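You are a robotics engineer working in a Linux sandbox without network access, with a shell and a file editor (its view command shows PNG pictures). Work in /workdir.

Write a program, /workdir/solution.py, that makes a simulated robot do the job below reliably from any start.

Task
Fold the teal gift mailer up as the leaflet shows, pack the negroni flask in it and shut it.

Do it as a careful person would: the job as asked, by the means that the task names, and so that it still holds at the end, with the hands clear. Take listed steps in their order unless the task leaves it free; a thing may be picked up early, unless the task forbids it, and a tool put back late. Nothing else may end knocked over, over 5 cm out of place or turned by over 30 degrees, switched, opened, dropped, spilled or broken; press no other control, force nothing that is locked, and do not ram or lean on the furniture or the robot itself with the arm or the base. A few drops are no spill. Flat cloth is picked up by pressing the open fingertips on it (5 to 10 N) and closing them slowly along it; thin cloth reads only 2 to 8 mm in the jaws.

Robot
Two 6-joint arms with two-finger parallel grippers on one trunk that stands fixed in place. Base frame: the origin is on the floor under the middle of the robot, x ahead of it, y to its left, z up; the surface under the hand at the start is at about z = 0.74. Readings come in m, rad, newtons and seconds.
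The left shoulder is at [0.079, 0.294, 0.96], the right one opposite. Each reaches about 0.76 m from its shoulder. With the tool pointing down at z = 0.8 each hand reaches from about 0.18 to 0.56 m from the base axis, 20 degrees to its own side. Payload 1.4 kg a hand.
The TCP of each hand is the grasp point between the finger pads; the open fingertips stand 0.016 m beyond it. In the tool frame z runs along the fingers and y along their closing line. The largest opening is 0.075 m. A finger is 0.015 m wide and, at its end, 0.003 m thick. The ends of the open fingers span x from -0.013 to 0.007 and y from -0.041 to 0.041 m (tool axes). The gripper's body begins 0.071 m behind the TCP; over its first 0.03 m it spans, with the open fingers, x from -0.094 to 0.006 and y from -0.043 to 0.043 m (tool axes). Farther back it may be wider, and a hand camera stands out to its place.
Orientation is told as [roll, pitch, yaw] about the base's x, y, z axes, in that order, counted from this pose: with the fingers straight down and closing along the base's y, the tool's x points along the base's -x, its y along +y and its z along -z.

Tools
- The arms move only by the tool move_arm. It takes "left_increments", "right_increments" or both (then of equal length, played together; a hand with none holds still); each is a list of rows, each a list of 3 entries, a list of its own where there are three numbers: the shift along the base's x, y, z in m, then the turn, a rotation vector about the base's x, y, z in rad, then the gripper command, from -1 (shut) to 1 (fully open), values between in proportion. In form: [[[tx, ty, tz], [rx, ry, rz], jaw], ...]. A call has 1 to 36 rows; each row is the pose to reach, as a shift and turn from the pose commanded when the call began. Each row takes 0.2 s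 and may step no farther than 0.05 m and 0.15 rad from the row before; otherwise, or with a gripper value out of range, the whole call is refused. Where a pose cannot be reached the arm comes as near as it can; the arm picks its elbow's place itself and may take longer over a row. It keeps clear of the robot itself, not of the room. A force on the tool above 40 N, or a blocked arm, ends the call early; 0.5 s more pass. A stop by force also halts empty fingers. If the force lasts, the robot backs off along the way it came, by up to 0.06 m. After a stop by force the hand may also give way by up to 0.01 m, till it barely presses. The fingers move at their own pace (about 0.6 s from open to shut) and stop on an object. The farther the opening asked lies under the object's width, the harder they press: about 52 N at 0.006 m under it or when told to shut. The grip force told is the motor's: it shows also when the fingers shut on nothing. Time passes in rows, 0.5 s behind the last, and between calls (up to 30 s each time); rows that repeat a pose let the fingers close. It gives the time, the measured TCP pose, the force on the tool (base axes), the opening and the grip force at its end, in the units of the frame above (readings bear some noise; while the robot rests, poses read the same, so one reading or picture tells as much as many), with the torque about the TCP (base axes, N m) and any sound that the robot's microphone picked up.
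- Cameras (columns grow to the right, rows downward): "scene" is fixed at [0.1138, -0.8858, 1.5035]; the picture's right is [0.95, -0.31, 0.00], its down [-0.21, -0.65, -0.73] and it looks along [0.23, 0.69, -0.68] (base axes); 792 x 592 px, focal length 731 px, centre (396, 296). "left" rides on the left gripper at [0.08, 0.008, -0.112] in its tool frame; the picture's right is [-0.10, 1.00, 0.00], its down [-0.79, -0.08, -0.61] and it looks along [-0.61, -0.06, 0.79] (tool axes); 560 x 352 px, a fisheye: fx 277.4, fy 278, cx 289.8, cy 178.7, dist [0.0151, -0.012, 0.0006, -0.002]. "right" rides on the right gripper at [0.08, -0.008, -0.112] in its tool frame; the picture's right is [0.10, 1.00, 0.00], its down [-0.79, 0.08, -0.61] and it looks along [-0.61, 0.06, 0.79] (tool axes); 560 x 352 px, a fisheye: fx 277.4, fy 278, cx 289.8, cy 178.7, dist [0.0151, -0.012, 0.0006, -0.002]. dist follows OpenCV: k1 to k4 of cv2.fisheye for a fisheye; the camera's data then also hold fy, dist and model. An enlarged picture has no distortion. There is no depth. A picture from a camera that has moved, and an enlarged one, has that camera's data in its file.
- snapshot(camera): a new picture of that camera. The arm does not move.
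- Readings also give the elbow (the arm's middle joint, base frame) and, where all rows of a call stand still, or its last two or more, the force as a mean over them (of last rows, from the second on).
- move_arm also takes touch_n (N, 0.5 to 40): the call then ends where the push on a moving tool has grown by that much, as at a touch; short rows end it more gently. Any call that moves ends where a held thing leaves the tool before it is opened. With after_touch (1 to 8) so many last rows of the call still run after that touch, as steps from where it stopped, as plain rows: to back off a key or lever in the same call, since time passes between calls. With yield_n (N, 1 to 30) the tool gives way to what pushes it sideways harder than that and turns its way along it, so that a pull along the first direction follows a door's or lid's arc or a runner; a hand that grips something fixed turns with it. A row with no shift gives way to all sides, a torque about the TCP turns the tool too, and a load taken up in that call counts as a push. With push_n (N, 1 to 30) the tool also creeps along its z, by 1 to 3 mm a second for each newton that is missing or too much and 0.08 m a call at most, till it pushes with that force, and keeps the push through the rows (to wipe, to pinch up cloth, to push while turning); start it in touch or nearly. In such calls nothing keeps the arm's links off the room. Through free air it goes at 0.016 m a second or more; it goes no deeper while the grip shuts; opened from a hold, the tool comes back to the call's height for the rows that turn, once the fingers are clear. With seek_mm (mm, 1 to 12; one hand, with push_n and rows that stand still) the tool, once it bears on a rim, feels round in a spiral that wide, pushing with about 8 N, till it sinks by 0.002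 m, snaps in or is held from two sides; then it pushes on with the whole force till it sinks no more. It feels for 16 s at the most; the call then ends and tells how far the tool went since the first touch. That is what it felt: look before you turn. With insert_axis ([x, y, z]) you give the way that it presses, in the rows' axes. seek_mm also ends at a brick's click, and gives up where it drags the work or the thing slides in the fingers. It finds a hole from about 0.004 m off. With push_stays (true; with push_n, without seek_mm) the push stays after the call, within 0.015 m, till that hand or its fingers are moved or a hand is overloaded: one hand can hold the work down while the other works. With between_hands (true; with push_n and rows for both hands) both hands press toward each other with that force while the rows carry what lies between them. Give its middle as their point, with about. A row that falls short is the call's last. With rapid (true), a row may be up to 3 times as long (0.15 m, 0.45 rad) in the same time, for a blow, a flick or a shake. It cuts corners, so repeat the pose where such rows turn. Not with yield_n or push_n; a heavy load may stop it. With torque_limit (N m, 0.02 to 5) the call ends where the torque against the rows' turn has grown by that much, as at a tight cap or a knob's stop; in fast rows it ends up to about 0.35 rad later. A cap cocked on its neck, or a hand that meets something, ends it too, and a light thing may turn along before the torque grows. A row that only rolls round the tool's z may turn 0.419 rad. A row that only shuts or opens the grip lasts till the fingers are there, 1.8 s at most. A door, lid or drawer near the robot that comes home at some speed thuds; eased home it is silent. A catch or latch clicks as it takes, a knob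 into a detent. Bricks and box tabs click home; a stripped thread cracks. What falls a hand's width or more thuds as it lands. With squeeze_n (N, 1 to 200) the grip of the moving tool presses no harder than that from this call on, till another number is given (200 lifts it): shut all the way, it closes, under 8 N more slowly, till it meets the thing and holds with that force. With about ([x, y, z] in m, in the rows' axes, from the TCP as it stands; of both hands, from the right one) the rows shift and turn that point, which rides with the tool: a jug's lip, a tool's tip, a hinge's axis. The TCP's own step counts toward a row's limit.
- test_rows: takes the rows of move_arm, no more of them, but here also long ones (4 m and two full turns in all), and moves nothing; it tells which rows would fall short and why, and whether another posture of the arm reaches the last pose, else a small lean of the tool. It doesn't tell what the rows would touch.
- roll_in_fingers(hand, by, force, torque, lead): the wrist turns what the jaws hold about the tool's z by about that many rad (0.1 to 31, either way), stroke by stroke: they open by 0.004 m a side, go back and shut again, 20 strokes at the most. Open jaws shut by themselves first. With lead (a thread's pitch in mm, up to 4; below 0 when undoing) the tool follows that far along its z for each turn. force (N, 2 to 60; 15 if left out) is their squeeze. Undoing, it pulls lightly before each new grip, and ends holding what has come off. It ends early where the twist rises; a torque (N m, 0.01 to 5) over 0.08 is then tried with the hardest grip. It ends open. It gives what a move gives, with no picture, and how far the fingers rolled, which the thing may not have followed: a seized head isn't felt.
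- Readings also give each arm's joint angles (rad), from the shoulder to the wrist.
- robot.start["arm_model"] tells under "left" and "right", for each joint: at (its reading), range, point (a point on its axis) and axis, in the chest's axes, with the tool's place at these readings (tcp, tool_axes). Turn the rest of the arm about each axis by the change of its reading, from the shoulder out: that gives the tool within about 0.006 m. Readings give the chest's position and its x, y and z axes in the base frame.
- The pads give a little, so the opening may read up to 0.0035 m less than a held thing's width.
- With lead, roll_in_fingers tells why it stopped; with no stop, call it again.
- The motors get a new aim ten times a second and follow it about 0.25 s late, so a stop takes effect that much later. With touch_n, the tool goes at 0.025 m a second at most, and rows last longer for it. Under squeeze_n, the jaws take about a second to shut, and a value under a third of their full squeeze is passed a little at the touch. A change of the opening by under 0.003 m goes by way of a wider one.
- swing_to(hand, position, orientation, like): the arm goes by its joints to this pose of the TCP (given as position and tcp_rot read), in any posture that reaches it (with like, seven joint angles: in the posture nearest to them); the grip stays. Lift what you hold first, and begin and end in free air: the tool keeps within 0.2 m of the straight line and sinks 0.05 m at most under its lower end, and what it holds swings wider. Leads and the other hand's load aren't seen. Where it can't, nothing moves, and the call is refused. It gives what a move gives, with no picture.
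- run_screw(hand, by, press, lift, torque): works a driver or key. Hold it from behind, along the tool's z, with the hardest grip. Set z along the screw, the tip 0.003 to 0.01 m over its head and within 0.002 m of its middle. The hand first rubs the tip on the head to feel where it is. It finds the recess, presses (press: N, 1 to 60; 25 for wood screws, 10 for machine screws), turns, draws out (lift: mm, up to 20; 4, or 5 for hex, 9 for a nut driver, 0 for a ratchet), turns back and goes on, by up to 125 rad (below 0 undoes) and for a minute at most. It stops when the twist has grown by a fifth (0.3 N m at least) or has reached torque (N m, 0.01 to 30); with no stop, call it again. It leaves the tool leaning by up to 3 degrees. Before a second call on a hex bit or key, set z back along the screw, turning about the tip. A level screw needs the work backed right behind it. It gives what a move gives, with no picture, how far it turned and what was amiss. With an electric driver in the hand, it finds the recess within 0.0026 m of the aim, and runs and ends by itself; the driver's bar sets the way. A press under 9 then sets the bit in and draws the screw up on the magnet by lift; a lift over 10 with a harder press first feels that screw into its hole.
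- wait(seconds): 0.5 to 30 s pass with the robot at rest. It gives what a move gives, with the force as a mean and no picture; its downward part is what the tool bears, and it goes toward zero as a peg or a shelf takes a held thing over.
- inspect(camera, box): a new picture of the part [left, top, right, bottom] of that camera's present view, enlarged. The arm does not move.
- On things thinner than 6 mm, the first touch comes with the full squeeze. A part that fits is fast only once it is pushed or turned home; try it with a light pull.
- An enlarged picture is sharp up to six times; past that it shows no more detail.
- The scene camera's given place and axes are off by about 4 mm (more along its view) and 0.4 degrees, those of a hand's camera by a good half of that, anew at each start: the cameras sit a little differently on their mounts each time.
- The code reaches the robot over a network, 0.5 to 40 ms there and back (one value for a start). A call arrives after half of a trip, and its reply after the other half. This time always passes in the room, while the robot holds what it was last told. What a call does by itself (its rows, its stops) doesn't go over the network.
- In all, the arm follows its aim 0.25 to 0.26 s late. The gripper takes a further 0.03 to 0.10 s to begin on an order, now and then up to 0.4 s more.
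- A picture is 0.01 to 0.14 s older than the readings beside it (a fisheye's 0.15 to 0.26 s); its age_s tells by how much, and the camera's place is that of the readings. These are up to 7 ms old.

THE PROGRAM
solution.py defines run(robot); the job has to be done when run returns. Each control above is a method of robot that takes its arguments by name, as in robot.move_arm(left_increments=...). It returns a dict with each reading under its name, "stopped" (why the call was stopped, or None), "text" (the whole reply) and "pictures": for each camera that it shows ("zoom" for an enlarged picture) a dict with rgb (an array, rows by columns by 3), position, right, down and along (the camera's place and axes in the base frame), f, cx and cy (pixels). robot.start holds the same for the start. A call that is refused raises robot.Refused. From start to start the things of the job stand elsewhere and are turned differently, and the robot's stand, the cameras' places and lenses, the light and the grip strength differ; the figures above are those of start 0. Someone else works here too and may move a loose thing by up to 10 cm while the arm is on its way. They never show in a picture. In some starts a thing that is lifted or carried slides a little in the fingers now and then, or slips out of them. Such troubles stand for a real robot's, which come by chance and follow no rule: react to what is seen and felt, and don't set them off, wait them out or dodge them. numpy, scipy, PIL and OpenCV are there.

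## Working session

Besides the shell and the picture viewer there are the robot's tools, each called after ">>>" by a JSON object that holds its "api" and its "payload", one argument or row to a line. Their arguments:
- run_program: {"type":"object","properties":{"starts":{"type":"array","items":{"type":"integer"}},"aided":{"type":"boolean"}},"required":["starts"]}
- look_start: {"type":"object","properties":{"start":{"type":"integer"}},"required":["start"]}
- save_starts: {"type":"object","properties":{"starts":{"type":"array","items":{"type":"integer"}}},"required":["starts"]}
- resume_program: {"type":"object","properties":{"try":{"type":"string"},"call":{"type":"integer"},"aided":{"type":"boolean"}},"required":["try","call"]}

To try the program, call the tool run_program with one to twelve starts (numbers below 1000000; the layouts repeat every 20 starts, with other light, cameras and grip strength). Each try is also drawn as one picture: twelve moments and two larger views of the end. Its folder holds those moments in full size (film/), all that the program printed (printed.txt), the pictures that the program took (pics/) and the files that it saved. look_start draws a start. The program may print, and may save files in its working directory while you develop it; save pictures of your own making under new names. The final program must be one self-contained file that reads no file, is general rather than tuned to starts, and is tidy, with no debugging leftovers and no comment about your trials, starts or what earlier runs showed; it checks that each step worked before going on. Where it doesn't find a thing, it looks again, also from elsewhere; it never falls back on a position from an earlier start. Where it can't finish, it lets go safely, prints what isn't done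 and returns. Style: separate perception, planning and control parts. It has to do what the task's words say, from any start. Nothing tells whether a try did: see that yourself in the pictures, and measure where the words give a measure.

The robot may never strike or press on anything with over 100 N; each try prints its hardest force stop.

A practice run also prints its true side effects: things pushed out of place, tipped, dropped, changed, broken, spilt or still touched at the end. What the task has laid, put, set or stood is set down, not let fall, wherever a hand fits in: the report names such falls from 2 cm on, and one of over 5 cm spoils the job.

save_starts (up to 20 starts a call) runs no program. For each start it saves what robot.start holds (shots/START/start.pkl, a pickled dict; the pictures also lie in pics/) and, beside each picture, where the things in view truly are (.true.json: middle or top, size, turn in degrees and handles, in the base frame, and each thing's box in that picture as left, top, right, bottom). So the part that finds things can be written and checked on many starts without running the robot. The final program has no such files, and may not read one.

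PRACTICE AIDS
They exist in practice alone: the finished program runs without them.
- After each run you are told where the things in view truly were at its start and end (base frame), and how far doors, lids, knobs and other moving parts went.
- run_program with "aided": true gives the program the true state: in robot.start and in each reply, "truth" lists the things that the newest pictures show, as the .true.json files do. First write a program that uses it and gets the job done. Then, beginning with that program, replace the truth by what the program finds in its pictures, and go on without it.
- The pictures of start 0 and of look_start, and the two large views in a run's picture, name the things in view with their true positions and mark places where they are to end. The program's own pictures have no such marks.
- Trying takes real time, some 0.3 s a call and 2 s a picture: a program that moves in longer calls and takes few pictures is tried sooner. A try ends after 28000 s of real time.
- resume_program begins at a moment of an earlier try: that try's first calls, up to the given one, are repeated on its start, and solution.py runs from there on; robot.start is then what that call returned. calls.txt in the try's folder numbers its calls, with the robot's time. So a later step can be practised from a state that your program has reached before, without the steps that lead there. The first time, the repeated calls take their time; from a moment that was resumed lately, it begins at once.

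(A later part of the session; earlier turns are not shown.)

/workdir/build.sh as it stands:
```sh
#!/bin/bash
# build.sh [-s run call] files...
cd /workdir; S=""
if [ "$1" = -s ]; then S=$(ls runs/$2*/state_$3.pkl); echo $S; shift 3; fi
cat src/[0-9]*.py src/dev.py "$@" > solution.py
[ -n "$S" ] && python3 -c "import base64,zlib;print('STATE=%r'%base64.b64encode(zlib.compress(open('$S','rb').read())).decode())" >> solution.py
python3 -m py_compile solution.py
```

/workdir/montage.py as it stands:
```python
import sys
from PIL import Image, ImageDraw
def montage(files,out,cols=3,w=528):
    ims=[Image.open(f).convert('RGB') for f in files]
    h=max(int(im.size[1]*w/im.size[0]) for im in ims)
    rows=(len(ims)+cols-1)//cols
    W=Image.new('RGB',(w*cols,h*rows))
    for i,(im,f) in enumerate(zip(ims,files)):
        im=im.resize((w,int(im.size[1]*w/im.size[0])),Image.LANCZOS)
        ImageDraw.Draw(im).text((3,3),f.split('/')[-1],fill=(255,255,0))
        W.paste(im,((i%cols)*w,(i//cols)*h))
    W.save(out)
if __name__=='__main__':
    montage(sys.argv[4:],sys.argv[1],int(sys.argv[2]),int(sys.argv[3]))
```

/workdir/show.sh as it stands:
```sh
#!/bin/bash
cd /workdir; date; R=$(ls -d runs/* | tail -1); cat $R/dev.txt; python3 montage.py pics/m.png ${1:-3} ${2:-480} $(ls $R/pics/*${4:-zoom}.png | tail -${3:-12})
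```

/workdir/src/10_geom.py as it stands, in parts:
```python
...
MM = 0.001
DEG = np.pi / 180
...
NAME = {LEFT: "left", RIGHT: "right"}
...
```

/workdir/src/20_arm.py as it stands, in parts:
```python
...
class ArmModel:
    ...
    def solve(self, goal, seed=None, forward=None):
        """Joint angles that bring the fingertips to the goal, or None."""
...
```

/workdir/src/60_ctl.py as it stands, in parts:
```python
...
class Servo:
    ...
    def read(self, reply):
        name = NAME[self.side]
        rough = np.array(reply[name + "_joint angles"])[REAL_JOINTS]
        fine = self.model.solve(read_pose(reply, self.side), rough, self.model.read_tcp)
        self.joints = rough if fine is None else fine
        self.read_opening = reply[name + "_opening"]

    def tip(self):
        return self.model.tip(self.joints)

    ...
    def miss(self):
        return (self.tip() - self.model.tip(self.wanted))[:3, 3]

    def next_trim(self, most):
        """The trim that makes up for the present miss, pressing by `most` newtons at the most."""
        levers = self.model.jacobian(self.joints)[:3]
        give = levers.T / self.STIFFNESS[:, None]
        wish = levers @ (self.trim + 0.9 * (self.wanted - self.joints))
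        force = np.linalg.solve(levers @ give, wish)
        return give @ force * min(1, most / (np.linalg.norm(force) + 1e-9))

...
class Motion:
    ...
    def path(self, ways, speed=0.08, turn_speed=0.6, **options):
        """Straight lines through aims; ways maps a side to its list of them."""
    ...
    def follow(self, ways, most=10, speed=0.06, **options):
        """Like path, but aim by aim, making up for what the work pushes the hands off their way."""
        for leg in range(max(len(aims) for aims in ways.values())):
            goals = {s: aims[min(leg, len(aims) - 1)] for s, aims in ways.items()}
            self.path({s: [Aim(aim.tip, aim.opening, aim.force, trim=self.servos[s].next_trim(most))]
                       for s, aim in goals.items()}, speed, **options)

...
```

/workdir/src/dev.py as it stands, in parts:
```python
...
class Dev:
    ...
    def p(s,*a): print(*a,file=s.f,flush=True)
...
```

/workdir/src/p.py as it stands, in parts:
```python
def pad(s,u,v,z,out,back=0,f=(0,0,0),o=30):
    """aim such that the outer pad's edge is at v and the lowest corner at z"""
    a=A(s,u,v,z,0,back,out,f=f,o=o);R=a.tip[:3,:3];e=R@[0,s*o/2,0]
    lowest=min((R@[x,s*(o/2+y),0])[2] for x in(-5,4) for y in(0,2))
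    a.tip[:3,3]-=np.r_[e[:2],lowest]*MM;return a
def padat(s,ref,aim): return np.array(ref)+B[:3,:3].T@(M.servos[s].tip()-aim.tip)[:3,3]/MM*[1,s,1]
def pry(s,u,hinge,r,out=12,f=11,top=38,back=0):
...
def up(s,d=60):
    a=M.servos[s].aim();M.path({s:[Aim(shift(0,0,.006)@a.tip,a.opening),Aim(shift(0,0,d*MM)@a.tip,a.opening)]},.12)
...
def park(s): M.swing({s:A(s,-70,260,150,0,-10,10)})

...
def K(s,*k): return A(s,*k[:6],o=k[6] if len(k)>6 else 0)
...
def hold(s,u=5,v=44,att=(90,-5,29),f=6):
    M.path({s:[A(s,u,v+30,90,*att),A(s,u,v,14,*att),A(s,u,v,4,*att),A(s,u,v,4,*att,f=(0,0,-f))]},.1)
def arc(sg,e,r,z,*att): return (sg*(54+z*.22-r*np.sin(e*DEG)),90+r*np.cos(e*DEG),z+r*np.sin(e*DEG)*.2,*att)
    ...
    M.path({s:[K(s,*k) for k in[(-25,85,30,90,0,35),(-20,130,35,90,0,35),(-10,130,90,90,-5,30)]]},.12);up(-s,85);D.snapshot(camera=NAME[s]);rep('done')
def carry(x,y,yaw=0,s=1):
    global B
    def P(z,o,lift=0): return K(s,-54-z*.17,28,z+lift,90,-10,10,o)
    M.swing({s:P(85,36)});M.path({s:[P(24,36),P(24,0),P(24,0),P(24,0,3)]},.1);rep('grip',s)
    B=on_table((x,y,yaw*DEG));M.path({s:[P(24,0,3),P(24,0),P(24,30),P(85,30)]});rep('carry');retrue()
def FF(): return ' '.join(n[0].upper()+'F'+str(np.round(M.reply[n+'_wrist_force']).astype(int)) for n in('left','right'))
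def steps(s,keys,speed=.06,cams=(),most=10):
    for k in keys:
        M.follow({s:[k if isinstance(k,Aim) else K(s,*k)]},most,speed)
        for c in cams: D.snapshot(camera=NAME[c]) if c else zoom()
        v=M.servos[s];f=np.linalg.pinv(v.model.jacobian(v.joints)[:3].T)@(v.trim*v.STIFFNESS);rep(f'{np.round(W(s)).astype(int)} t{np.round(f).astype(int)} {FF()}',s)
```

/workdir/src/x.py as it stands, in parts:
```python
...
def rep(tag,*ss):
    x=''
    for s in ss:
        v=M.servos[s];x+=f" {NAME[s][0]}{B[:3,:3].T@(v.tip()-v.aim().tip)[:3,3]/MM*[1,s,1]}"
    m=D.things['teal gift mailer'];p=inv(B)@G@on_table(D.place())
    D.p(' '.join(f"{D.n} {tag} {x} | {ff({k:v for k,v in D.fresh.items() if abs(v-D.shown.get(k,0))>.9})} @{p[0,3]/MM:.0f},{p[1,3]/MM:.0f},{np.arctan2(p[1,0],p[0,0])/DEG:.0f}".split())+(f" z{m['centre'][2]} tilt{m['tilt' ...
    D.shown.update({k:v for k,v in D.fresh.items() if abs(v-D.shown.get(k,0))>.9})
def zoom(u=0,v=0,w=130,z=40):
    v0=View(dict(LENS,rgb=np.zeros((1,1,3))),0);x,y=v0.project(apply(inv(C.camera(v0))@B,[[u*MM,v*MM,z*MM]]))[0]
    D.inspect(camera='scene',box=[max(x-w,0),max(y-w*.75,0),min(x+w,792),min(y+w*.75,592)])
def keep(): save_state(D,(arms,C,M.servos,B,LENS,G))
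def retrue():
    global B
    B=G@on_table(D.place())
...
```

```bash
cd /workdir; ./show.sh 3 520 6 't'
```

```text
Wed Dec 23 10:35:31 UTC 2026
137 [ 63 122 22] t[ 0 -1 -1] LF[ 3 2 -2] RF[-5 -5 16] l[-0.9 -0.1 -0.7] | Lbear=3.7 back=81 Lwing=1.5 front=78 Rfear=-1.3 Rtop=1.1 Rwing=1.2 Lfear=5.3 @-0,-0,0
138 [ 47 120 28] t[ 0 -1 0] LF[ 3 2 -1] RF[-4 -5 16] l[1. 0.7 1. ] | Lbear=13 Lwing=43 back=86 @-2,1,3
139 [ 34 108 31] t[ 1 -3 -3] LF[3 2 0] RF[-3 -4 15] l[ 0.5 -0.6 1.3] | Lbear=61 Lwing=76 @-2,1,3
140 [22 93 28] t[ 2 -4 -6] LF[ 1 1 -1] RF[-3 -4 16] l[-5.9 -0.2 -2.4] | Lbear=100 Lwing=45 back=81 @-2,1,3
141 [32 78 30] t[ 5 -4 -7] LF[-4 2 1] RF[-5 -4 15] l[ 2.7 -0.7 0.4] | Lbear=131 back=73 @-2,1,3
142 [36 71 28] t[ 1 -1 -1] LF[-3 2 2] RF[-4 -4 16] l[ 0.8 1.4 -1. ] | Lbear=146 @-2,1,3
143 [35 67 28] t[-2 0 2] LF[-2 2 2] RF[-4 -4 15] l[-0.6 -1.1 -0.4] | Lbear=147 back=72 @-2,1,3
144 | @-2,1,3
147 [-57 118 27] t[ 4 -3 -3] LF[-3 1 0] RF[-3 -4 15] l[ 7.1 -3.2 3.5] | Lfear=30 back=70 front=81 Lbear=86 Rinner=1.2 @-2,1,2
148 [-41 121 27] t[1 1 1] LF[-3 0 0] RF[-3 -3 14] l[5.1 1.7 0.7] | Lfear=45 front=86 @0,2,1
149 [-32 110 29] t[-1 0 2] LF[-2 1 2] RF[-2 -3 13] l[1.4 1.7 0. ] | Lfear=69 @1,2,1
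150 [-29 94 30] t[-1 -1 1] LF[-3 2 2] RF[-2 -3 14] l[-1.7 0.9 -0.3] | Lfear=101 front=87 @1,2,1
151 [-31 78 30] t[ 0 -2 0] LF[0 2 2] RF[-2 -3 14] l[-1.7 -0.8 0. ] | Lfear=129 front=85 @1,2,1
152 [-33 69 30] t[ 0 -1 0] LF[ 4 0 -1] RF[-3 -3 14] l[ 1.5 -1.8 1.4] | Lfear=135 front=73 @1,2,1
153 [-34 69 29] t[ 0 -1 -1] LF[1 1 0] RF[-3 -3 14] l[ 1.1 0.1 -0.1] | Lfear=136 @1,2,1
154 | @1,3,1
158 done | Lfear=79 @1,3,1
161 grip l[ 0.4 -0.3 0.8] | front=78 @1,-0,-0 z0.744 tilt2
162 carry | flap=-1.3 @3,6,4
== checkpoint 162
167 [ 69 121 27] t[-1 3 -2] LF[-1 3 10] RF[ 4 -8 4] r[ 4.9 -1.1 4. ] | Rbear=6.9 Rwing=10 back=73 @2,0,1
168 [ 43 116 25] t[-1 6 -7] LF[-3 3 12] RF[ 3 -1 -1] r[-2.8 -2.9 -1.3] | Rbear=43 back=80 Rwing=38 @4,2,2
169 [ 25 113 22] t[-2 0 -2] LF[-2 2 12] RF[ 2 0 -1] r[-8.4 4.7 -7.6] | Rbear=64 back=82 Rwing=25 @3,1,2
170 [26 94 28] t[0 0 1] LF[-3 3 12] RF[-1 -2 0] r[-1.5 0.9 -2.5] | Rbear=90 back=78 @3,1,2
171 [33 77 35] t[-2 -3 5] LF[-3 2 12] RF[-2 -4 2] r[ 3.6 -2.1 4.6] | Rbear=117 back=74 @3,1,2
172 [34 70 29] t[0 0 0] LF[-3 3 12] RF[-2 -2 2] r[-0.5 0.2 -0.3] | Rbear=129 lid=-1.4 @3,1,2
173 [36 69 28] t[0 0 0] LF[-3 2 12] RF[-3 -2 2] r[ 0.3 0.7 -0.8] | Rbear=132 @3,1,2
174 | @3,1,2
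177 [-61 117 26] t[ 3 4 -5] LF[-3 3 12] RF[-2 -2 2] r[ 2.5 -4.5 2.6] | Rbear=77 @3,1,2
178 [-47 117 26] t[ 0 1 -2] LF[-2 2 12] RF[-3 -1 2] r[-1.7 -1.8 -0.2] | Rfear=6.0 front=91 @4,2,2
179 [-37 115 26] t[-1 -2 2] LF[ 0 2 10] RF[-5 -4 2] r[-3.5 6.3 -3.4] | Rfear=25 front=93 @6,1,3
180 [-29 101 27] t[1 1 0] LF[-2 2 11] RF[-4 -4 1] r[-1.4 8.5 -3.4] | Rfear=82 @7,1,4
181 [-31 90 26] t[ 2 6 -2] LF[-2 2 11] RF[ -3 -10 5] r[-1.6 11.3 -3.9] | Rfear=106 Lwing=44 @8,6,2
182 [-31 58 34] t[ 2 9 -4] LF[-1 4 12] RF[-1 -4 1] r[ 2.7 -11.8 4.9] | Rfear=146 front=75 @8,6,2
183 [-33 64 30] t[0 1 1] LF[-1 5 12] RF[1 0 0] r[ 2. -4.8 1.3] | Rfear=144 front=71 @8,6,2
184 | @8,6,2
188 done | Rfear=83 @8,5,2
== checkpoint 189
```

View /workdir/pics/m.png

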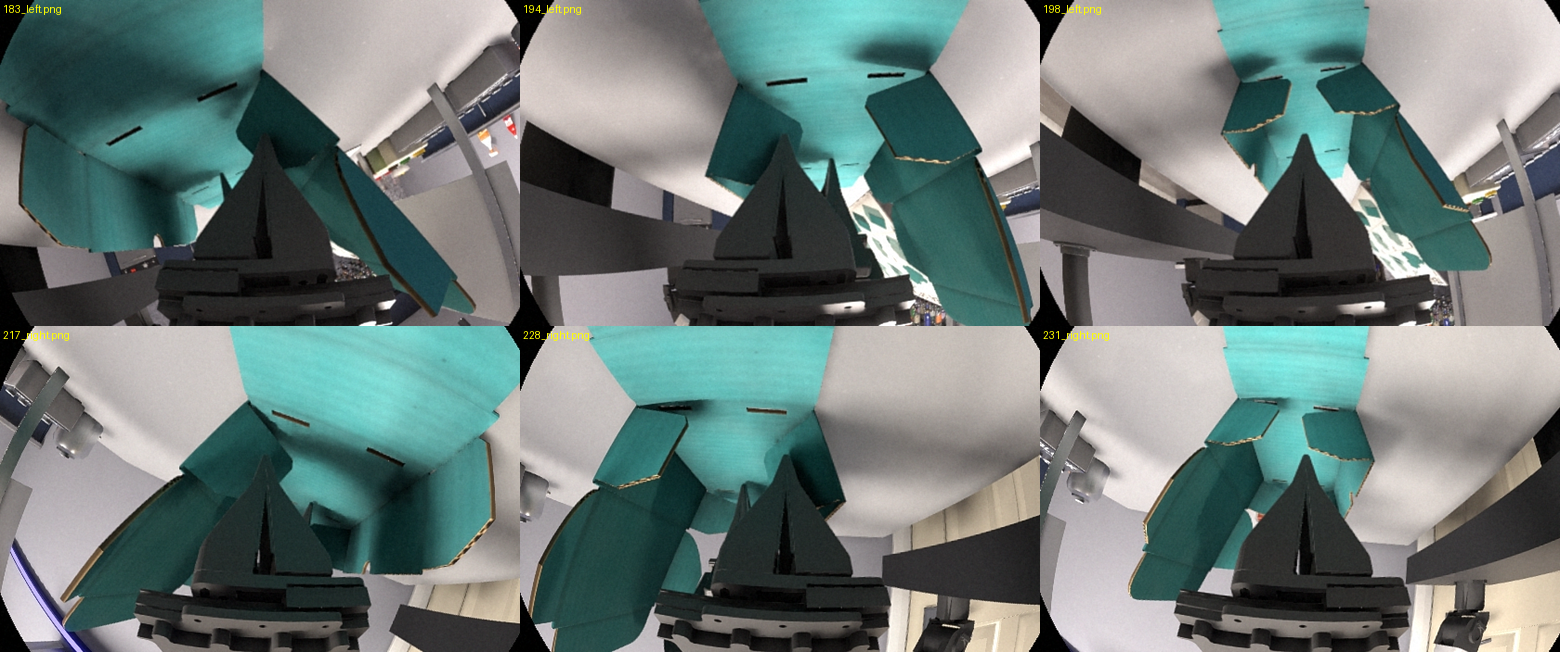

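```bash
cd /workdir; grep -l -E "outer=(1[0-9][0-9]|[6-9][0-9])" runs/*/dev.txt; cat src/e1.py | cut -c1-220 | head -32; for f in $(grep -l -E "outer=(1[0-9][0-9])" runs/*/dev.txt | tail -1); do cut -c1-150 $f | head -24; done
```

```text
runs/019_start0/dev.txt
runs/020_start0/dev.txt
def run(robot):
    rng=np.random.default_rng(1)
    st=robot.start;K={h:Kin(st,h) for h in('left','right')}
    cmd={h:pose(DOWN,st[h+'_position']) for h in K}
    log=[]
    tr={t['name']:t for t in st['truth']};c=np.array(tr['teal gift mailer']['centre'])
    def go(T,jaw=-1):
        n=1
        for h in T: n=max(n,int(np.linalg.norm(T[h][:3,3]-cmd[h][:3,3])/0.04)+1,int(np.linalg.norm(logr(T[h][:3,:3]@cmd[h][:3,:3].T))/0.14)+1)
        a={h+'_increments':[[list((T[h][:3,3]-cmd[h][:3,3])*(i+1)/n),list(logr(T[h][:3,:3]@cmd[h][:3,:3].T)*(i+1)/n),jaw] for i in range(n)] for h in T}
        o=robot.move_arm(**a);cmd.update(T)
        if o['stopped']: print(o['text'])
        log.append(dict(cmd=dict(cmd),o={k:v for k,v in o.items() if k!='pictures'}));return o
    park={'left':pose(DOWN,[0.3,0.36,1.0]),'right':pose(DOWN,[0.25,-0.33,1.0])}
    for h,g,sg in(('right','left',-1),('left','right',1)):
        go({g:park[g]})
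        k=0
        while k<16:
            R=rotv(np.r_[rng.uniform(-.55,.55,2),0])@rotv([0,0,rng.uniform(-1.7,1.7)-sg*0.6])@DOWN
            T=pose(R,c+[rng.uniform(0.0,0.15),rng.uniform(-.12,.12),rng.uniform(.06,.17)])
            cam=T@[0.08,0,-0.112,1];al=R@[-0.61,0,0.79];hit=cam[:3]+al*(0.74-cam[2])/al[2]
            q=K[h].ik(T)
            if not(np.all(q>K[h].lim[:,0]+.1) and np.all(q<K[h].lim[:,1]-.1)) or al[2]>-0.6 or np.linalg.norm(hit-c-[0.06,0,0])>0.14 or cam[0]<0.2: continue
            go({h:T});log[-1]['hand']=h
            log[-1]['pic']=dict(robot.snapshot(camera=h)['pictures'][h]);k+=1
            if k%4==0:
                for i in range(2):
                    Tr=read_pose(log[-1]['o'],h)
                    go({h:pose(cmd[h][:3,:3],cmd[h][:3,3]+T[:3,3]-Tr[:3,3])});log[-1]['hand']=h
                    print(h,(Tr-T)[:3,3]*1000,(read_pose(log[-1]['o'],h)-T)[:3,3]*1000)
    pickle.dump((dict(st),log),open('log.pkl','wb'))
200.7 free Rtop=2.6 Rinner=16 Router=68 [0.0, -1.3, -2.7]
202.4 to 140 Rtop=2.6 Router=138 Rinner=16 [-3.0, -2.9, 1.8]
207.7    held 3 back Rtop=2.6 Router=79 Rinner=16 [-0.6, 0.5, 1.7]
209.4 to 140 Rtop=2.6 Router=137 Rinner=16 [-3.5, -1.4, 3.1]
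217.7    held 6 back Rtop=2.6 Router=82 Rinner=16 [-0.5, 0.5, 1.7]
219.6 to 140 Rtop=2.6 Router=137 Rinner=16 [-1.0, -1.8, 2.8]
233.8    held 12 back Rtop=2.5 Router=82 Rinner=16 [-0.9, 0.6, 1.7]
235.7 to 140 Rtop=2.5 Router=138 Rinner=16 [-2.8, -3.0, 2.0]
262.0    held 24 back Rtop=2.5 Router=83 Rinner=16 [0.3, 0.5, 1.6]
263.7 to 140 Rtop=2.5 Router=138 Rinner=16 [-3.8, -4.5, 2.7]
295.9    held 30 back Rtop=2.5 Router=83 Rinner=16 [-1.2, -1.0, 1.0]
297.7 to 160 Rtop=2.5 Router=143 Rinner=16 [-1.2, -22.7, 24.5]
299.4    held 0 back Rtop=2.5 Router=84 Rinner=16 [-0.1, 0.9, 2.1]
  !! 157 move_arm ['stopped in row 6 (right hand): the force on the tool passed its limit at 45 N (the readings are from after the stop); the commande
```

```bash
cd /workdir; python3 - <<'E'
s=open('src/60_ctl.py').read()
s=s.replace("wish = levers @ (self.trim + 0.9 * (self.wanted - self.joints))\n        force = np.linalg.solve(levers @ give, wish)",
"force = np.linalg.solve(levers @ give, levers @ (self.trim * np.ones(6)))\n        force -= 0.8 * np.linalg.solve(levers @ give + 0.0006 * np.eye(3), self.miss())")
open('src/60_ctl.py','w').write(s)
s=open('src/p.py').read()
a=s.index('def arc');b=s.index('def carry')
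s=s[:a]+'''def arc(sg,e,r,z,*att): return (sg*(54+z*.17-r*np.sin(e*DEG)),90+r*np.cos(e*DEG),z+r*np.sin(e*DEG)*.17,*att)
def ears(s):
    M.path({s:[K(s,15,165,90,15,-15,45)]},.15,1);hold(-s,f=3)
    M.path({s:[K(s,70,175,45,15,-5,56),K(s,*arc(1,-38,42,26,15,0,57))]},.1)
    M.follow({s:[K(s,*arc(1,e,32,25,*a)) for e,*a in((-8,15,0,57),(25,20,-15,55),(55,45,-28,47),(85,75,-28,40),(108,90,-25,37),(124,90,-25,37),(128,90,-25,37))]});D.wait(seconds=5);rep('bear',s)
    M.path({s:[K(s,*k) for k in[(24,85,30,90,-25,37),(20,130,35,90,-15,37),(-10,135,85,90,0,30),(-85,125,80,90,-5,30),arc(-1,-38,42,26,90,-8,35)]]},.12)
    M.follow({s:[K(s,*arc(-1,e,32,25,90,b,35)) for e,b in((-8,-8),(25,-8),(55,-5),(85,0),(108,0),(124,0),(128,0))]});D.wait(seconds=5);rep('fear',s)
    M.path({s:[K(s,*k) for k in[(-25,85,30,90,0,35),(-20,130,35,90,0,35),(-10,130,90,90,-5,30)]]},.12);up(-s,85);D.snapshot(camera=NAME[s]);rep('done')
def rollpt(s,O,b,r,out,o,u=-8,back=-16,n=3):
    d=lambda a:np.array([np.cos(a*DEG),np.sin(a*DEG)])
    v,z=np.array([93.2,1.3])+55.1*d(O)+6.9*d(O+b/2)+r*d(O+b)+n*d(O+b-90)
    a=K(s,u,v,z,0,back,out,o);a.tip[:3,3]+=a.tip[:3,:3]@[0,s*(o/2)*MM,0];return a
def side_up(s):
    M.path({s:[K(s,-10,190,90,0,-16,15),pad(s,-2,220,35,12,-8)]},.15,1);hold(-s,-5,28,(0,-18,6),f=6)
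    pry(s,-2,152,57.8,back=-8,top=40)
    M.path({s:[K(s,-5,232,16,0,-12,48),K(s,-5,218,4,0,-12,48),K(s,-5,202,4,0,-12,48)]},.06);rep('under',s)
    steps(s,[(-5,201,20,0,-12,48),(-5,192,42,0,-14,48)]+[rollpt(s,*k) for k in((30,35,42,46,0),(50,40,41,38,0),(70,45,40,25,18),(86,55,39,15,36))])
def side_roll(s):
    steps(s,[rollpt(s,*k) for k in((90,80,38,6,54),(90,105,38,0,58),(90,130,38,0,48),(90,150,38,0,34),(90,168,38,0,20))],cams=[s],most=12)
    M.path({s:[K(s,-8,89.8,20,0,-16,0,0)]*3});rep('shut %.1f'%(M.servos[s].read_opening/MM),s);D.wait(seconds=2);D.snapshot(camera=NAME[s]);rep('')
    M.path({s:[K(s,-8,89.8,20,0,-16,0,30),K(s,-25,90,90,0,-16,0,30)]});D.snapshot(camera=NAME[s]);rep('free');up(-s,85);zoom()
'''+s[b:]
open('src/p.py','w').write(s)
E
cat > src/e6.py <<'E'
def experiment():
    ears(1);retrue();park(-1);carry(.375,.07,-22);M.path({1:[K(1,0,120,100,90,-5,25)]},.15);ears(-1);retrue();park(-1);carry(.37,.04,-5);keep()
    side_up(1);keep();side_roll(1);keep()
E
./build.sh -s 041 132 src/x.py src/p.py src/e6.py;  timeout 250 python3 dry.py | cut -c1-250
```

```text
runs/041_start0/state_132.pkl
162 M.path({s:[K(s,15,165,90,15,-15,45)]},.15,1);hold( [((jump, -1), -319)]
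164 M.path({s:[K(s,70,175,45,15,-5,56),K(s,*arc(1,-38, [((rail, (leaf, 14)), 1), ((rail, (leaf, 0)), 5), ((motor, (leaf, 14)), 9)]
165 self.path({s: [Aim(aim.tip, aim.opening, aim.force [((rail, (leaf, 0)), 13)]
173 M.path({s:[K(s,*k) for k in[(24,85,30,90,-25,37),( [((camera, plate), 4)]
dry done
```

```bash
cd /workdir; sed -i 's/carry(.375,.07,-22)/carry(.375,.10,-18)/' src/e6.py; sed -i 's/M.path({s:\[K(s,15,165,90,15,-15,45)\]},.15,1)/M.path({s:[K(s,15,165,90,15,-10,45)]},.1,.6)/' src/p.py
./build.sh -s 041 132 src/x.py src/p.py src/e6.py;  timeout 250 python3 dry.py | cut -c1-250
```

```text
runs/041_start0/state_132.pkl
164 M.path({s:[K(s,70,175,45,15,-5,56),K(s,*arc(1,-38, [((motor, (leaf, 14)), 11), ((rail, (leaf, 14)), 12)]
dry done
```

>>> {"api": "resume_program", "payload": {
  "try": "041_start0",
  "call": 132,
  "aided": true
}}

```text
start 0: the program ran to its end; ended at 347 s after 87 calls; force stops 0; side effects: none; picture: runs/045_start0/film.png
truly, at the start (base frame, m): teal gift mailer middle [0.29, -0.026, 0.741], turned -94.0 degrees; negroni flask middle [0.45, 0.341, 0.753], turned 97.0 degrees; teal gift mailer inside top [0.294, -0.026, 0.743], turned -94.0 degrees; teal gift mailer left inner wall middle [0.303, 0.156, 0.741], turned to 0.0 degrees (shut 90.0, open 0.0); teal gift mailer left wall top middle [0.301, 0.126, 0.741], turned to 0.0 degrees (shut 90.0, open 0.0); teal gift mailer left outer wall middle [0.299, 0.095, 0.741], turned to -0.0 degrees (shut 90.0, open 0.0); teal gift mailer left back ear middle [0.378, 0.082, 0.741], turned to 0.0 degrees (shut 90.0, open 0.0); teal gift mailer right outer wall middle [0.282, -0.146, 0.741], turned to -0.0 degrees (shut 90.0, open 0.0); teal gift mailer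 right front ear middle [0.203, -0.133, 0.741], turned to -0.0 degrees (shut 90.0, open 0.0); teal gift mailer front wall middle [0.209, -0.02, 0.741], turned to 0.0 degrees (shut 90.0, open 0.0); teal gift mailer left front ear middle [0.218, 0.093, 0.741], turned to -0.0 degrees (shut 90.0, open 0.0); teal gift mailer right wall top middle [0.28, -0.177, 0.741], turned to 0.0 degrees (shut 90.0, open 0.0); teal gift mailer left lid wing middle [0.459, 0.065, 0.741], turned to 0.0 degrees (shut 90.0, open 0.0); teal gift mailer right back ear middle [0.363, -0.144, 0.741], turned to 0.0 degrees (shut 90.0, open 0.0); teal gift mailer back wall middle [0.372, -0.031, 0.741], turned to -0.0 degrees (shut 90.0, open 0.0); teal gift mailer right inner wall middle [0.278, -0.207, 0.741], turned to 0.0 degrees (shut 90.0, open 0.0)
truly, at the end (base frame, m): teal gift mailer middle [0.378, 0.039, 0.741], turned -95.0 degrees; negroni flask middle [0.452, 0.347, 0.753], turned 94.0 degrees; teal gift mailer inside top [0.382, 0.039, 0.743], turned -95.0 degrees; teal gift mailer left front ear middle [0.35, 0.135, 0.772], turned to 81.3 degrees (shut 90.0, open 0.0); teal gift mailer front wall middle [0.319, 0.044, 0.768], turned to 79.2 degrees (shut 90.0, open 0.0); teal gift mailer right front ear middle [0.335, -0.052, 0.772], turned to 79.3 degrees (shut 90.0, open 0.0); teal gift mailer left back ear middle [0.426, 0.13, 0.774], turned to 78.0 degrees (shut 90.0, open 0.0); teal gift mailer lid middle [0.465, 0.032, 0.844], turned to -0.2 degrees (shut 90.0, open 0.0); teal gift mailer right back ear middle [0.411, -0.059, 0.773], turned to 77.1 degrees (shut 90.0, open 0.0); teal gift mailer back wall middle [0.441, 0.034, 0.768], turned to 72.0 degrees (shut 90.0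, open 0.0); teal gift mailer left outer wall middle [0.388, 0.16, 0.742], turned to 0.3 degrees (shut 90.0, open 0.0); teal gift mailer left lid wing middle [0.474, 0.134, 0.845], turned to 1.2 degrees (shut 90.0, open 0.0); teal gift mailer right lid wing middle [0.457, -0.07, 0.845], turned to 1.1 degrees (shut 90.0, open 0.0); teal gift mailer left wall top middle [0.391, 0.191, 0.742], turned to -0.4 degrees (shut 90.0, open 0.0); teal gift mailer right outer wall middle [0.368, -0.081, 0.742], turned to 0.0 degrees (shut 90.0, open 0.0); teal gift mailer left inner wall middle [0.393, 0.221, 0.742], turned to -0.3 degrees (shut 90.0, open 0.0)
truly, parts that move: teal gift mailer left inner wall turns from 90 (shut) to 0 (open) degrees: 0 at the start, -0.3 to 12.9 on the way, -0.3 at the end; teal gift mailer left wall top turns from 90 (shut) to 0 (open) degrees: 0 at the start, -0.4 to 13.3 on the way, -0.4 at the end; teal gift mailer left outer wall turns from 90 (shut) to 0 (open) degrees: -0 at the start, -0 to 3.4 on the way, 0.3 at the end; teal gift mailer left back ear turns from 90 (shut) to 0 (open) degrees: 0 at the start, -0.8 to 134.9 on the way, 78 at the end; teal gift mailer right outer wall turns from 90 (shut) to 0 (open) degrees: -0 at the start, -0 to 0.7 on the way, 0 at the end; teal gift mailer right front ear turns from 90 (shut) to 0 (open) degrees: -0 at the start, -1.3 to 136.7 on the way, 79.3 at the end; teal gift mailer front wall turns from 90 (shut) to 0 (open) degrees: 0 at the start, 0 to 92.6 on the way, 79.2 at the end; teal gift mailer left front ear turns from 90 (shut) to 0 (open) degrees: -0 at the start, -0 to 139.9 on the way, 81.3 at the end
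```

```bash
cd /workdir; ./show.sh 4 420 8 '[tm]'
```

```text
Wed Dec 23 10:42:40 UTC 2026
144 bear l[-0.1 -0.1 -0.9] | Lbear=135 back=73 front=78 Rfear=-1.3 Lwing=1.3 Lfear=5.3 Rtop=1.1 @-0,-0,0
153 fear l[-0.5 -0.6 -0.5] | Lfear=140 Lbear=78 front=71 back=70 Rinner=1.2 Rwing=1.2 @4,2,-1
156 done | Lfear=81 @4,2,-1
159 grip l[0.6 0.2 0. ] | front=78 back=69 @-0,-1,-0 z0.744 tilt3
160 carry | @1,3,4
172 bear r[-2.2 2.2 -1.8] | Rbear=133 back=76 @0,0,0
181 fear r[ 6.9 -16.8 9.3] | Rfear=137 Rbear=77 front=72 back=74 @10,13,1
184 done | Rfear=79 @9,12,1
187 grip l[ 2.3 -0.2 0.1] | front=77 back=72 @3,-0,-0 z0.744 tilt2
188 carry | front=79 @2,0,-0
== checkpoint 188
193 pry z0 -2.8 seat [-2.6 -1.7 -0.4] o 30.8 l[-2.4 4.2 -3.8] | Linner=13 Ltop=13 Louter=3.1 @-0,0,0
195 off | Linner=-0.3 Ltop=-0.4 Louter=0.3 @-0,0,0
196 under l[-0.5 -0.2 -0.1] | @-0,0,0
197 [ -5 202 20] t[0 0 0] LF[ 3 1 -2] RF[-2 -2 17] l[-0.3 0.7 -0.3] | @-0,0,0
198 [ -5 193 42] t[0 0 0] LF[ 1 1 -3] RF[-2 -2 18] l[-0.3 1.1 -0.5] | @-0,0,0
199 [ -7 165 73] t[ 0 -1 0] LF[ 3 2 -2] RF[-1 -3 17] l[ 1. -0.7 1.9] | @-0,0,0
200 [ -8 132 92] t[ 0 -1 -1] LF[ 3 1 -1] RF[-1 -2 18] l[-0. -2.3 0.7] | @-0,0,0
201 [ -6 104 95] t[ 0 0 -1] LF[ 0 -1 -2] RF[-1 -1 17] l[ 1.4 -1.5 1.7] | @-0,0,0
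202 [-8 83 84] t[ 0 1 -1] LF[-3 1 1] RF[-2 -2 17] l[-0.5 -0.7 -0.6] | @-0,0,0
== checkpoint 202
204 [-8 83 67] t[ 0 1 -1] LF[-2 2 1] RF[-2 -3 17] l[-0.1 3.8 -1.4] | @-0,0,0
206 [-8 81 53] t[0 0 0] LF[-3 2 1] RF[-4 -3 16] l[ 0.4 1.4 -1. ] | @-0,0,0
208 [-10 80 37] t[0 0 1] LF[0 0 2] RF[-3 -4 17] l[-1.9 0.4 -0.5] | @-0,0,0
210 [-6 82 27] t[0 0 1] LF[-1 0 2] RF[-3 -4 17] l[2. 0.4 0.7] | @-0,0,0
212 [-7 85 20] t[0 0 1] LF[0 0 2] RF[-4 -4 17] l[ 0.8 -0.6 -0.5] | Lfear=86 @-0,0,0
213 shut 2.0 l[ 1.7 0.5 -0. ] | Lfear=91 @-0,0,0
215 | @-0,0,0
217 free | Lfear=81 @-0,0,0
== checkpoint 219
```

View /workdir/pics/m.png

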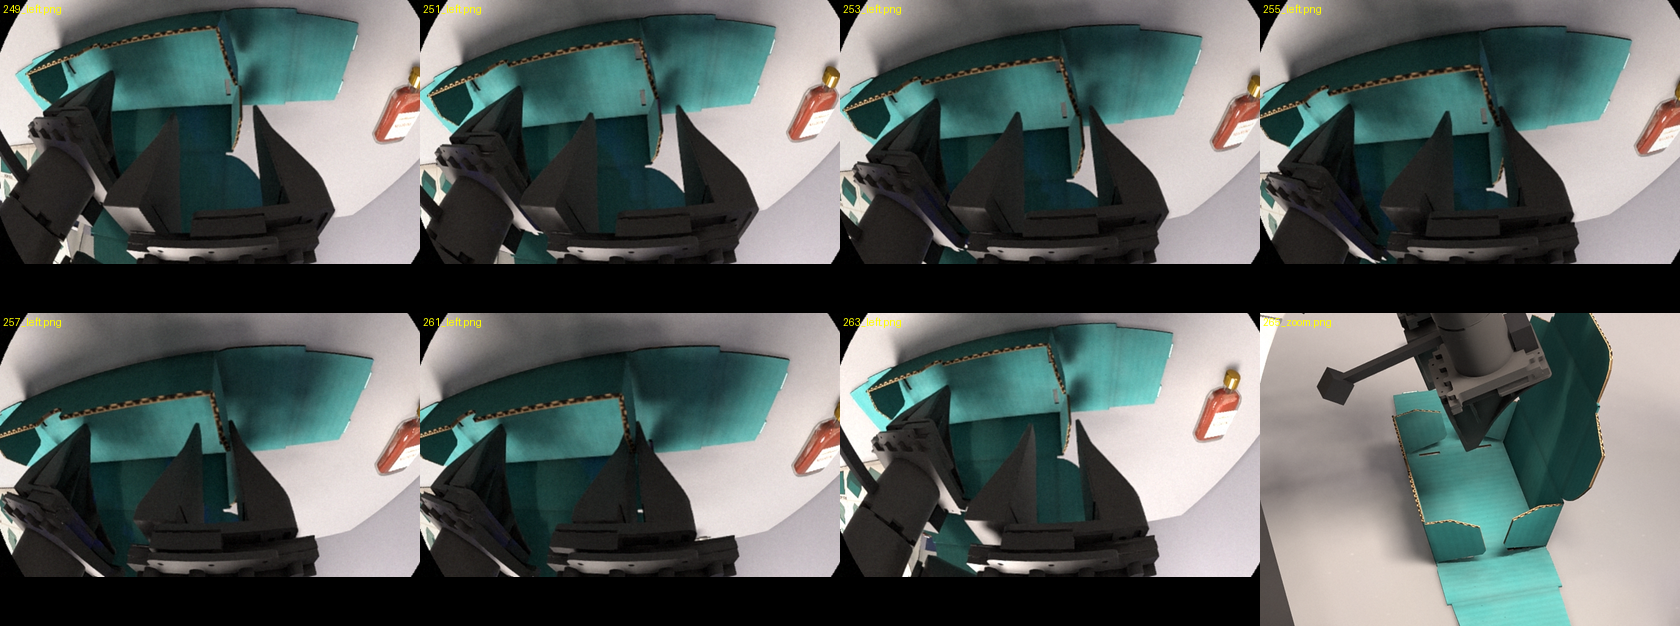

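```bash
cd /workdir; python3 - <<'E'
s=open('src/p.py').read()
a=s.index('def side_up');b=s.index('def side_roll')
s=s[:a]+'''def side_up(s):
    M.path({s:[K(s,-10,190,90,0,-16,15),pad(s,-2,220,35,12,-8)]},.15,1);hold(-s,-5,28,(0,-18,6),f=6)
    d=lambda a:np.array([np.cos(a*DEG),np.sin(a*DEG)])
    def P(O,b,dr,z,f=0):
        v,h=np.array([93.2,z])+55.1*d(O)+6.9*d(O+b/2)+(54.6+dr)*d(O+b)
        return pad(s,-2,v,h,12,-8-O/6,(0,*(-f*d(O+b))))
    M.path({s:[P(0,0,10,25),P(0,0,4,5),P(0,0,3,-4)]},.08);z0=padat(s,(0,0,0),P(0,0,0,0))[2]
    M.path({s:[P(0,0,-4,z0-1,6),P(0,0,-4,z0-1.5,12),P(0,0,-4,z0-1.5,12)]},.04);rep('seat',s)
    M.path({s:[P(O,b,-4,z0,12) for O,b in((0,1),(0,2),(1,10),(2,20),(4,30),(8,38))]},.04);rep('pry',s)
    for k in ((16,42,-5,z0,8),(30,42,-7,z0,4),(45,42,-12,0,0),(60,44,-16,0,0),(78,48,-17,0,0)): M.path({s:[P(*k)]},.05);rep(f'{k[:2]} {FF()}',s)
    D.wait(seconds=2);M.path({s:[P(55,30,-14,0),P(45,22,-10,0),P(45,22,25,0)]},.08);rep('up')
    M.path({s:[K(s,-8,195,85,0,-16,40),rollpt(s,22,20,42,40,0)]});rep('behind')
'''+s[b:]
s=s.replace('''def side_roll(s):
''','''def side_roll(s):
    steps(s,[rollpt(s,*k) for k in((50,30,41,35,0),(70,42,40,25,18),(86,55,39,15,36))])
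''')
open('src/p.py','w').write(s)
E
cat > src/e6.py <<'E'
def experiment():
    side_up(1);keep();side_roll(1);keep()
E
./build.sh -s 045 188 src/x.py src/p.py src/e6.py;  timeout 250 python3 dry.py | cut -c1-250
```

```text
runs/045_start0/state_188.pkl
dry done
```

>>> {"api": "resume_program", "payload": {
  "try": "045_start0",
  "call": 188,
  "aided": true
}}

```text
start 0: the program ran to its end; ended at 350 s after 34 calls; force stops 0; side effects: none; picture: runs/046_start0/film.png
truly, at the start (base frame, m): teal gift mailer middle [0.29, -0.026, 0.741], turned -94.0 degrees; negroni flask middle [0.45, 0.341, 0.753], turned 97.0 degrees; teal gift mailer inside top [0.294, -0.026, 0.743], turned -94.0 degrees; teal gift mailer left inner wall middle [0.303, 0.156, 0.741], turned to 0.0 degrees (shut 90.0, open 0.0); teal gift mailer left wall top middle [0.301, 0.126, 0.741], turned to 0.0 degrees (shut 90.0, open 0.0); teal gift mailer left outer wall middle [0.299, 0.095, 0.741], turned to -0.0 degrees (shut 90.0, open 0.0); teal gift mailer left back ear middle [0.378, 0.082, 0.741], turned to 0.0 degrees (shut 90.0, open 0.0); teal gift mailer right outer wall middle [0.282, -0.146, 0.741], turned to -0.0 degrees (shut 90.0, open 0.0); teal gift mailer right front ear middle [0.203, -0.133, 0.741], turned to -0.0 degrees (shut 90.0, open 0.0); teal gift mailer front wall middle [0.209, -0.02, 0.741], turned to 0.0 degrees (shut 90.0, open 0.0); teal gift mailer left front ear middle [0.218, 0.093, 0.741], turned to -0.0 degrees (shut 90.0, open 0.0); teal gift mailer right wall top middle [0.28, -0.177, 0.741], turned to 0.0 degrees (shut 90.0, open 0.0); teal gift mailer left lid wing middle [0.459, 0.065, 0.741], turned to 0.0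 degrees (shut 90.0, open 0.0); teal gift mailer right back ear middle [0.363, -0.144, 0.741], turned to 0.0 degrees (shut 90.0, open 0.0); teal gift mailer back wall middle [0.372, -0.031, 0.741], turned to -0.0 degrees (shut 90.0, open 0.0); teal gift mailer right inner wall middle [0.278, -0.207, 0.741], turned to 0.0 degrees (shut 90.0, open 0.0)
truly, at the end (base frame, m): teal gift mailer middle [0.378, 0.039, 0.741], turned -95.0 degrees; negroni flask middle [0.452, 0.347, 0.753], turned 94.0 degrees; teal gift mailer inside top [0.382, 0.039, 0.743], turned -95.0 degrees; teal gift mailer left inner wall middle [0.387, 0.144, 0.804], turned to 66.0 degrees (shut 90.0, open 0.0); teal gift mailer left wall top middle [0.389, 0.167, 0.788], turned to 33.6 degrees (shut 90.0, open 0.0); teal gift mailer left front ear middle [0.35, 0.136, 0.772], turned to 81.3 degrees (shut 90.0, open 0.0); teal gift mailer front wall middle [0.319, 0.044, 0.768], turned to 78.3 degrees (shut 90.0, open 0.0); teal gift mailer right front ear middle [0.334, -0.052, 0.772], turned to 79.2 degrees (shut 90.0, open 0.0); teal gift mailer left outer wall middle [0.388, 0.15, 0.763], turned to 50.6 degrees (shut 90.0, open 0.0); teal gift mailer left back ear middle [0.425, 0.13, 0.773], turned to 78.4 degrees (shut 90.0, open 0.0); teal gift mailer lid middle [0.461, 0.032, 0.845], turned to -0.2 degrees (shut 90.0, open 0.0); teal gift mailer right back ear middle [0.409, -0.059, 0.773], turned to 77.1 degrees (shut 90.0, open 0.0); teal gift mailer back wall middle [0.44, 0.034, 0.768], turned to 74.4 degrees (shut 90.0, open 0.0); teal gift mailer left lid wing middle [0.469, 0.134, 0.846], turned to 1.2 degrees (shut 90.0, open 0.0); teal gift mailer right lid wing middle [0.453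, -0.069, 0.846], turned to 1.1 degrees (shut 90.0, open 0.0); teal gift mailer right outer wall middle [0.368, -0.081, 0.742], turned to 0.1 degrees (shut 90.0, open 0.0)
truly, parts that move: teal gift mailer left inner wall turns from 90 (shut) to 0 (open) degrees: 0 at the start, 0 to 116.6 on the way, 66 at the end; teal gift mailer left wall top turns from 90 (shut) to 0 (open) degrees: 0 at the start, 0 to 64.6 on the way, 33.6 at the end; teal gift mailer left outer wall turns from 90 (shut) to 0 (open) degrees: -0 at the start, -0 to 89.8 on the way, 50.6 at the end; teal gift mailer left back ear turns from 90 (shut) to 0 (open) degrees: 0 at the start, -0.8 to 134.9 on the way, 78.4 at the end; teal gift mailer right outer wall turns from 90 (shut) to 0 (open) degrees: -0 at the start, -0 to 0.7 on the way, 0.1 at the end; teal gift mailer right front ear turns from 90 (shut) to 0 (open) degrees: -0 at the start, -1.3 to 136.7 on the way, 79.2 at the end; teal gift mailer front wall turns from 90 (shut) to 0 (open) degrees: 0 at the start, 0 to 92.6 on the way, 78.3 at the end; teal gift mailer left front ear turns from 90 (shut) to 0 (open) degrees: -0 at the start, -0 to 139.9 on the way, 81.3 at the end
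```

```bash
cd /workdir; ./show.sh 4 420 8 '[tm]'
```

```text
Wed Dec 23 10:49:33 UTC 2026
193 seat l[-2.6 4.1 0.9] | front=79 Rfear=79 back=72 Rbear=77 Lfear=81 Lbear=78 Rwing=1.2 @-0,0,0
194 pry l[-2.4 1.5 -3.2] | Linner=15 Ltop=21 Louter=6.2 Lwing=1.3 @0,-1,0
195 (16, 42) LF[2 3 0] RF[-4 -3 16] l[-2.5 2.3 -3.5] | Linner=14 Ltop=29 Louter=13 @0,-1,0
196 (30, 42) LF[ 3 1 -1] RF[-4 -4 17] l[-2. 3.7 -3.6] | Ltop=34 Louter=24 @0,-1,0
197 (45, 42) LF[3 1 0] RF[-3 -4 16] l[-1.8 3.8 -0.6] | Linner=12 Ltop=35 Louter=39 @0,-1,0
198 (60, 44) LF[2 1 2] RF[-4 -3 16] l[-1.6 3.5 -0.9] | Ltop=48 Louter=47 @0,-1,0
199 (78, 48) LF[2 0 2] RF[-3 -3 16] l[-1.5 2.7 0.7] | Ltop=53 Lfear=82 Louter=65 Lbear=80 @0,-1,0
201 up | Linner=1.3 Ltop=27 Lfear=81 Lbear=78 Louter=33 @0,-1,0
202 behind | @0,-1,0
== checkpoint 202
203 [ -7 141 91] t[ 0 -1 0] LF[ 0 -1 -2] RF[-3 -2 16] l[ 0.9 -1.1 1. ] | Ltop=30 Louter=49 @0,-1,0
204 [ -7 106 97] t[ 0 -1 0] LF[ 0 1 -1] RF[-2 -3 16] l[ 0.2 -1.7 2.1] | Linner=5.0 Ltop=40 front=78 Louter=68 Lfear=83 Lbear=81 @0,-1,0
205 [-8 81 85] t[ 0 0 -1] LF[-4 0 2] RF[-2 -2 16] l[-0.5 -1.9 -0.1] | Linner=9.7 Ltop=54 Lfear=86 Louter=79 Lbear=85 @0,-1,0
207 [-7 75 69] t[ 0 0 -1] LF[-2 1 2] RF[-2 -1 15] l[ 0.6 -3.3 0.5] | Linner=17 Ltop=65 Louter=85 Lfear=88 Lbear=88 @0,-1,0
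209 [-7 78 54] t[ 0 1 -1] LF[-3 0 4] RF[-3 -2 15] l[ 0.5 -1.1 0.5] | Linner=44 Ltop=61 Louter=84 @0,-1,0
211 [-7 82 37] t[ 0 2 -1] LF[-1 0 4] RF[-2 -2 16] l[ 0.6 2. -0.1] | Ltop=44 Linner=86 Louter=87 @0,-1,0
213 [-6 80 29] t[ 0 1 -1] LF[-1 0 9] RF[-2 -2 14] l[ 1.8 -1.8 1.8] | Linner=98 Louter=88 Lfear=89 Lbear=89 @-0,0,0
215 [-6 85 26] t[ 0 1 -2] LF[-5 0 27] RF[-2 -1 15] l[ 2. -0.6 5.7] | Linner=113 Ltop=39 Louter=90 @-0,0,0
216 shut 19.9 l[ 1.9 -3.9 6.8] | Linner=117 back=73 @-0,0,0
218 | Ltop=42 back=74 @-0,0,0
220 free | Linner=66 Ltop=34 Lfear=81 Louter=51 Lbear=78 @-0,0,0
  !! 221 move_arm ['the right forearm leant on something, up to 7 N']
== checkpoint 222
```

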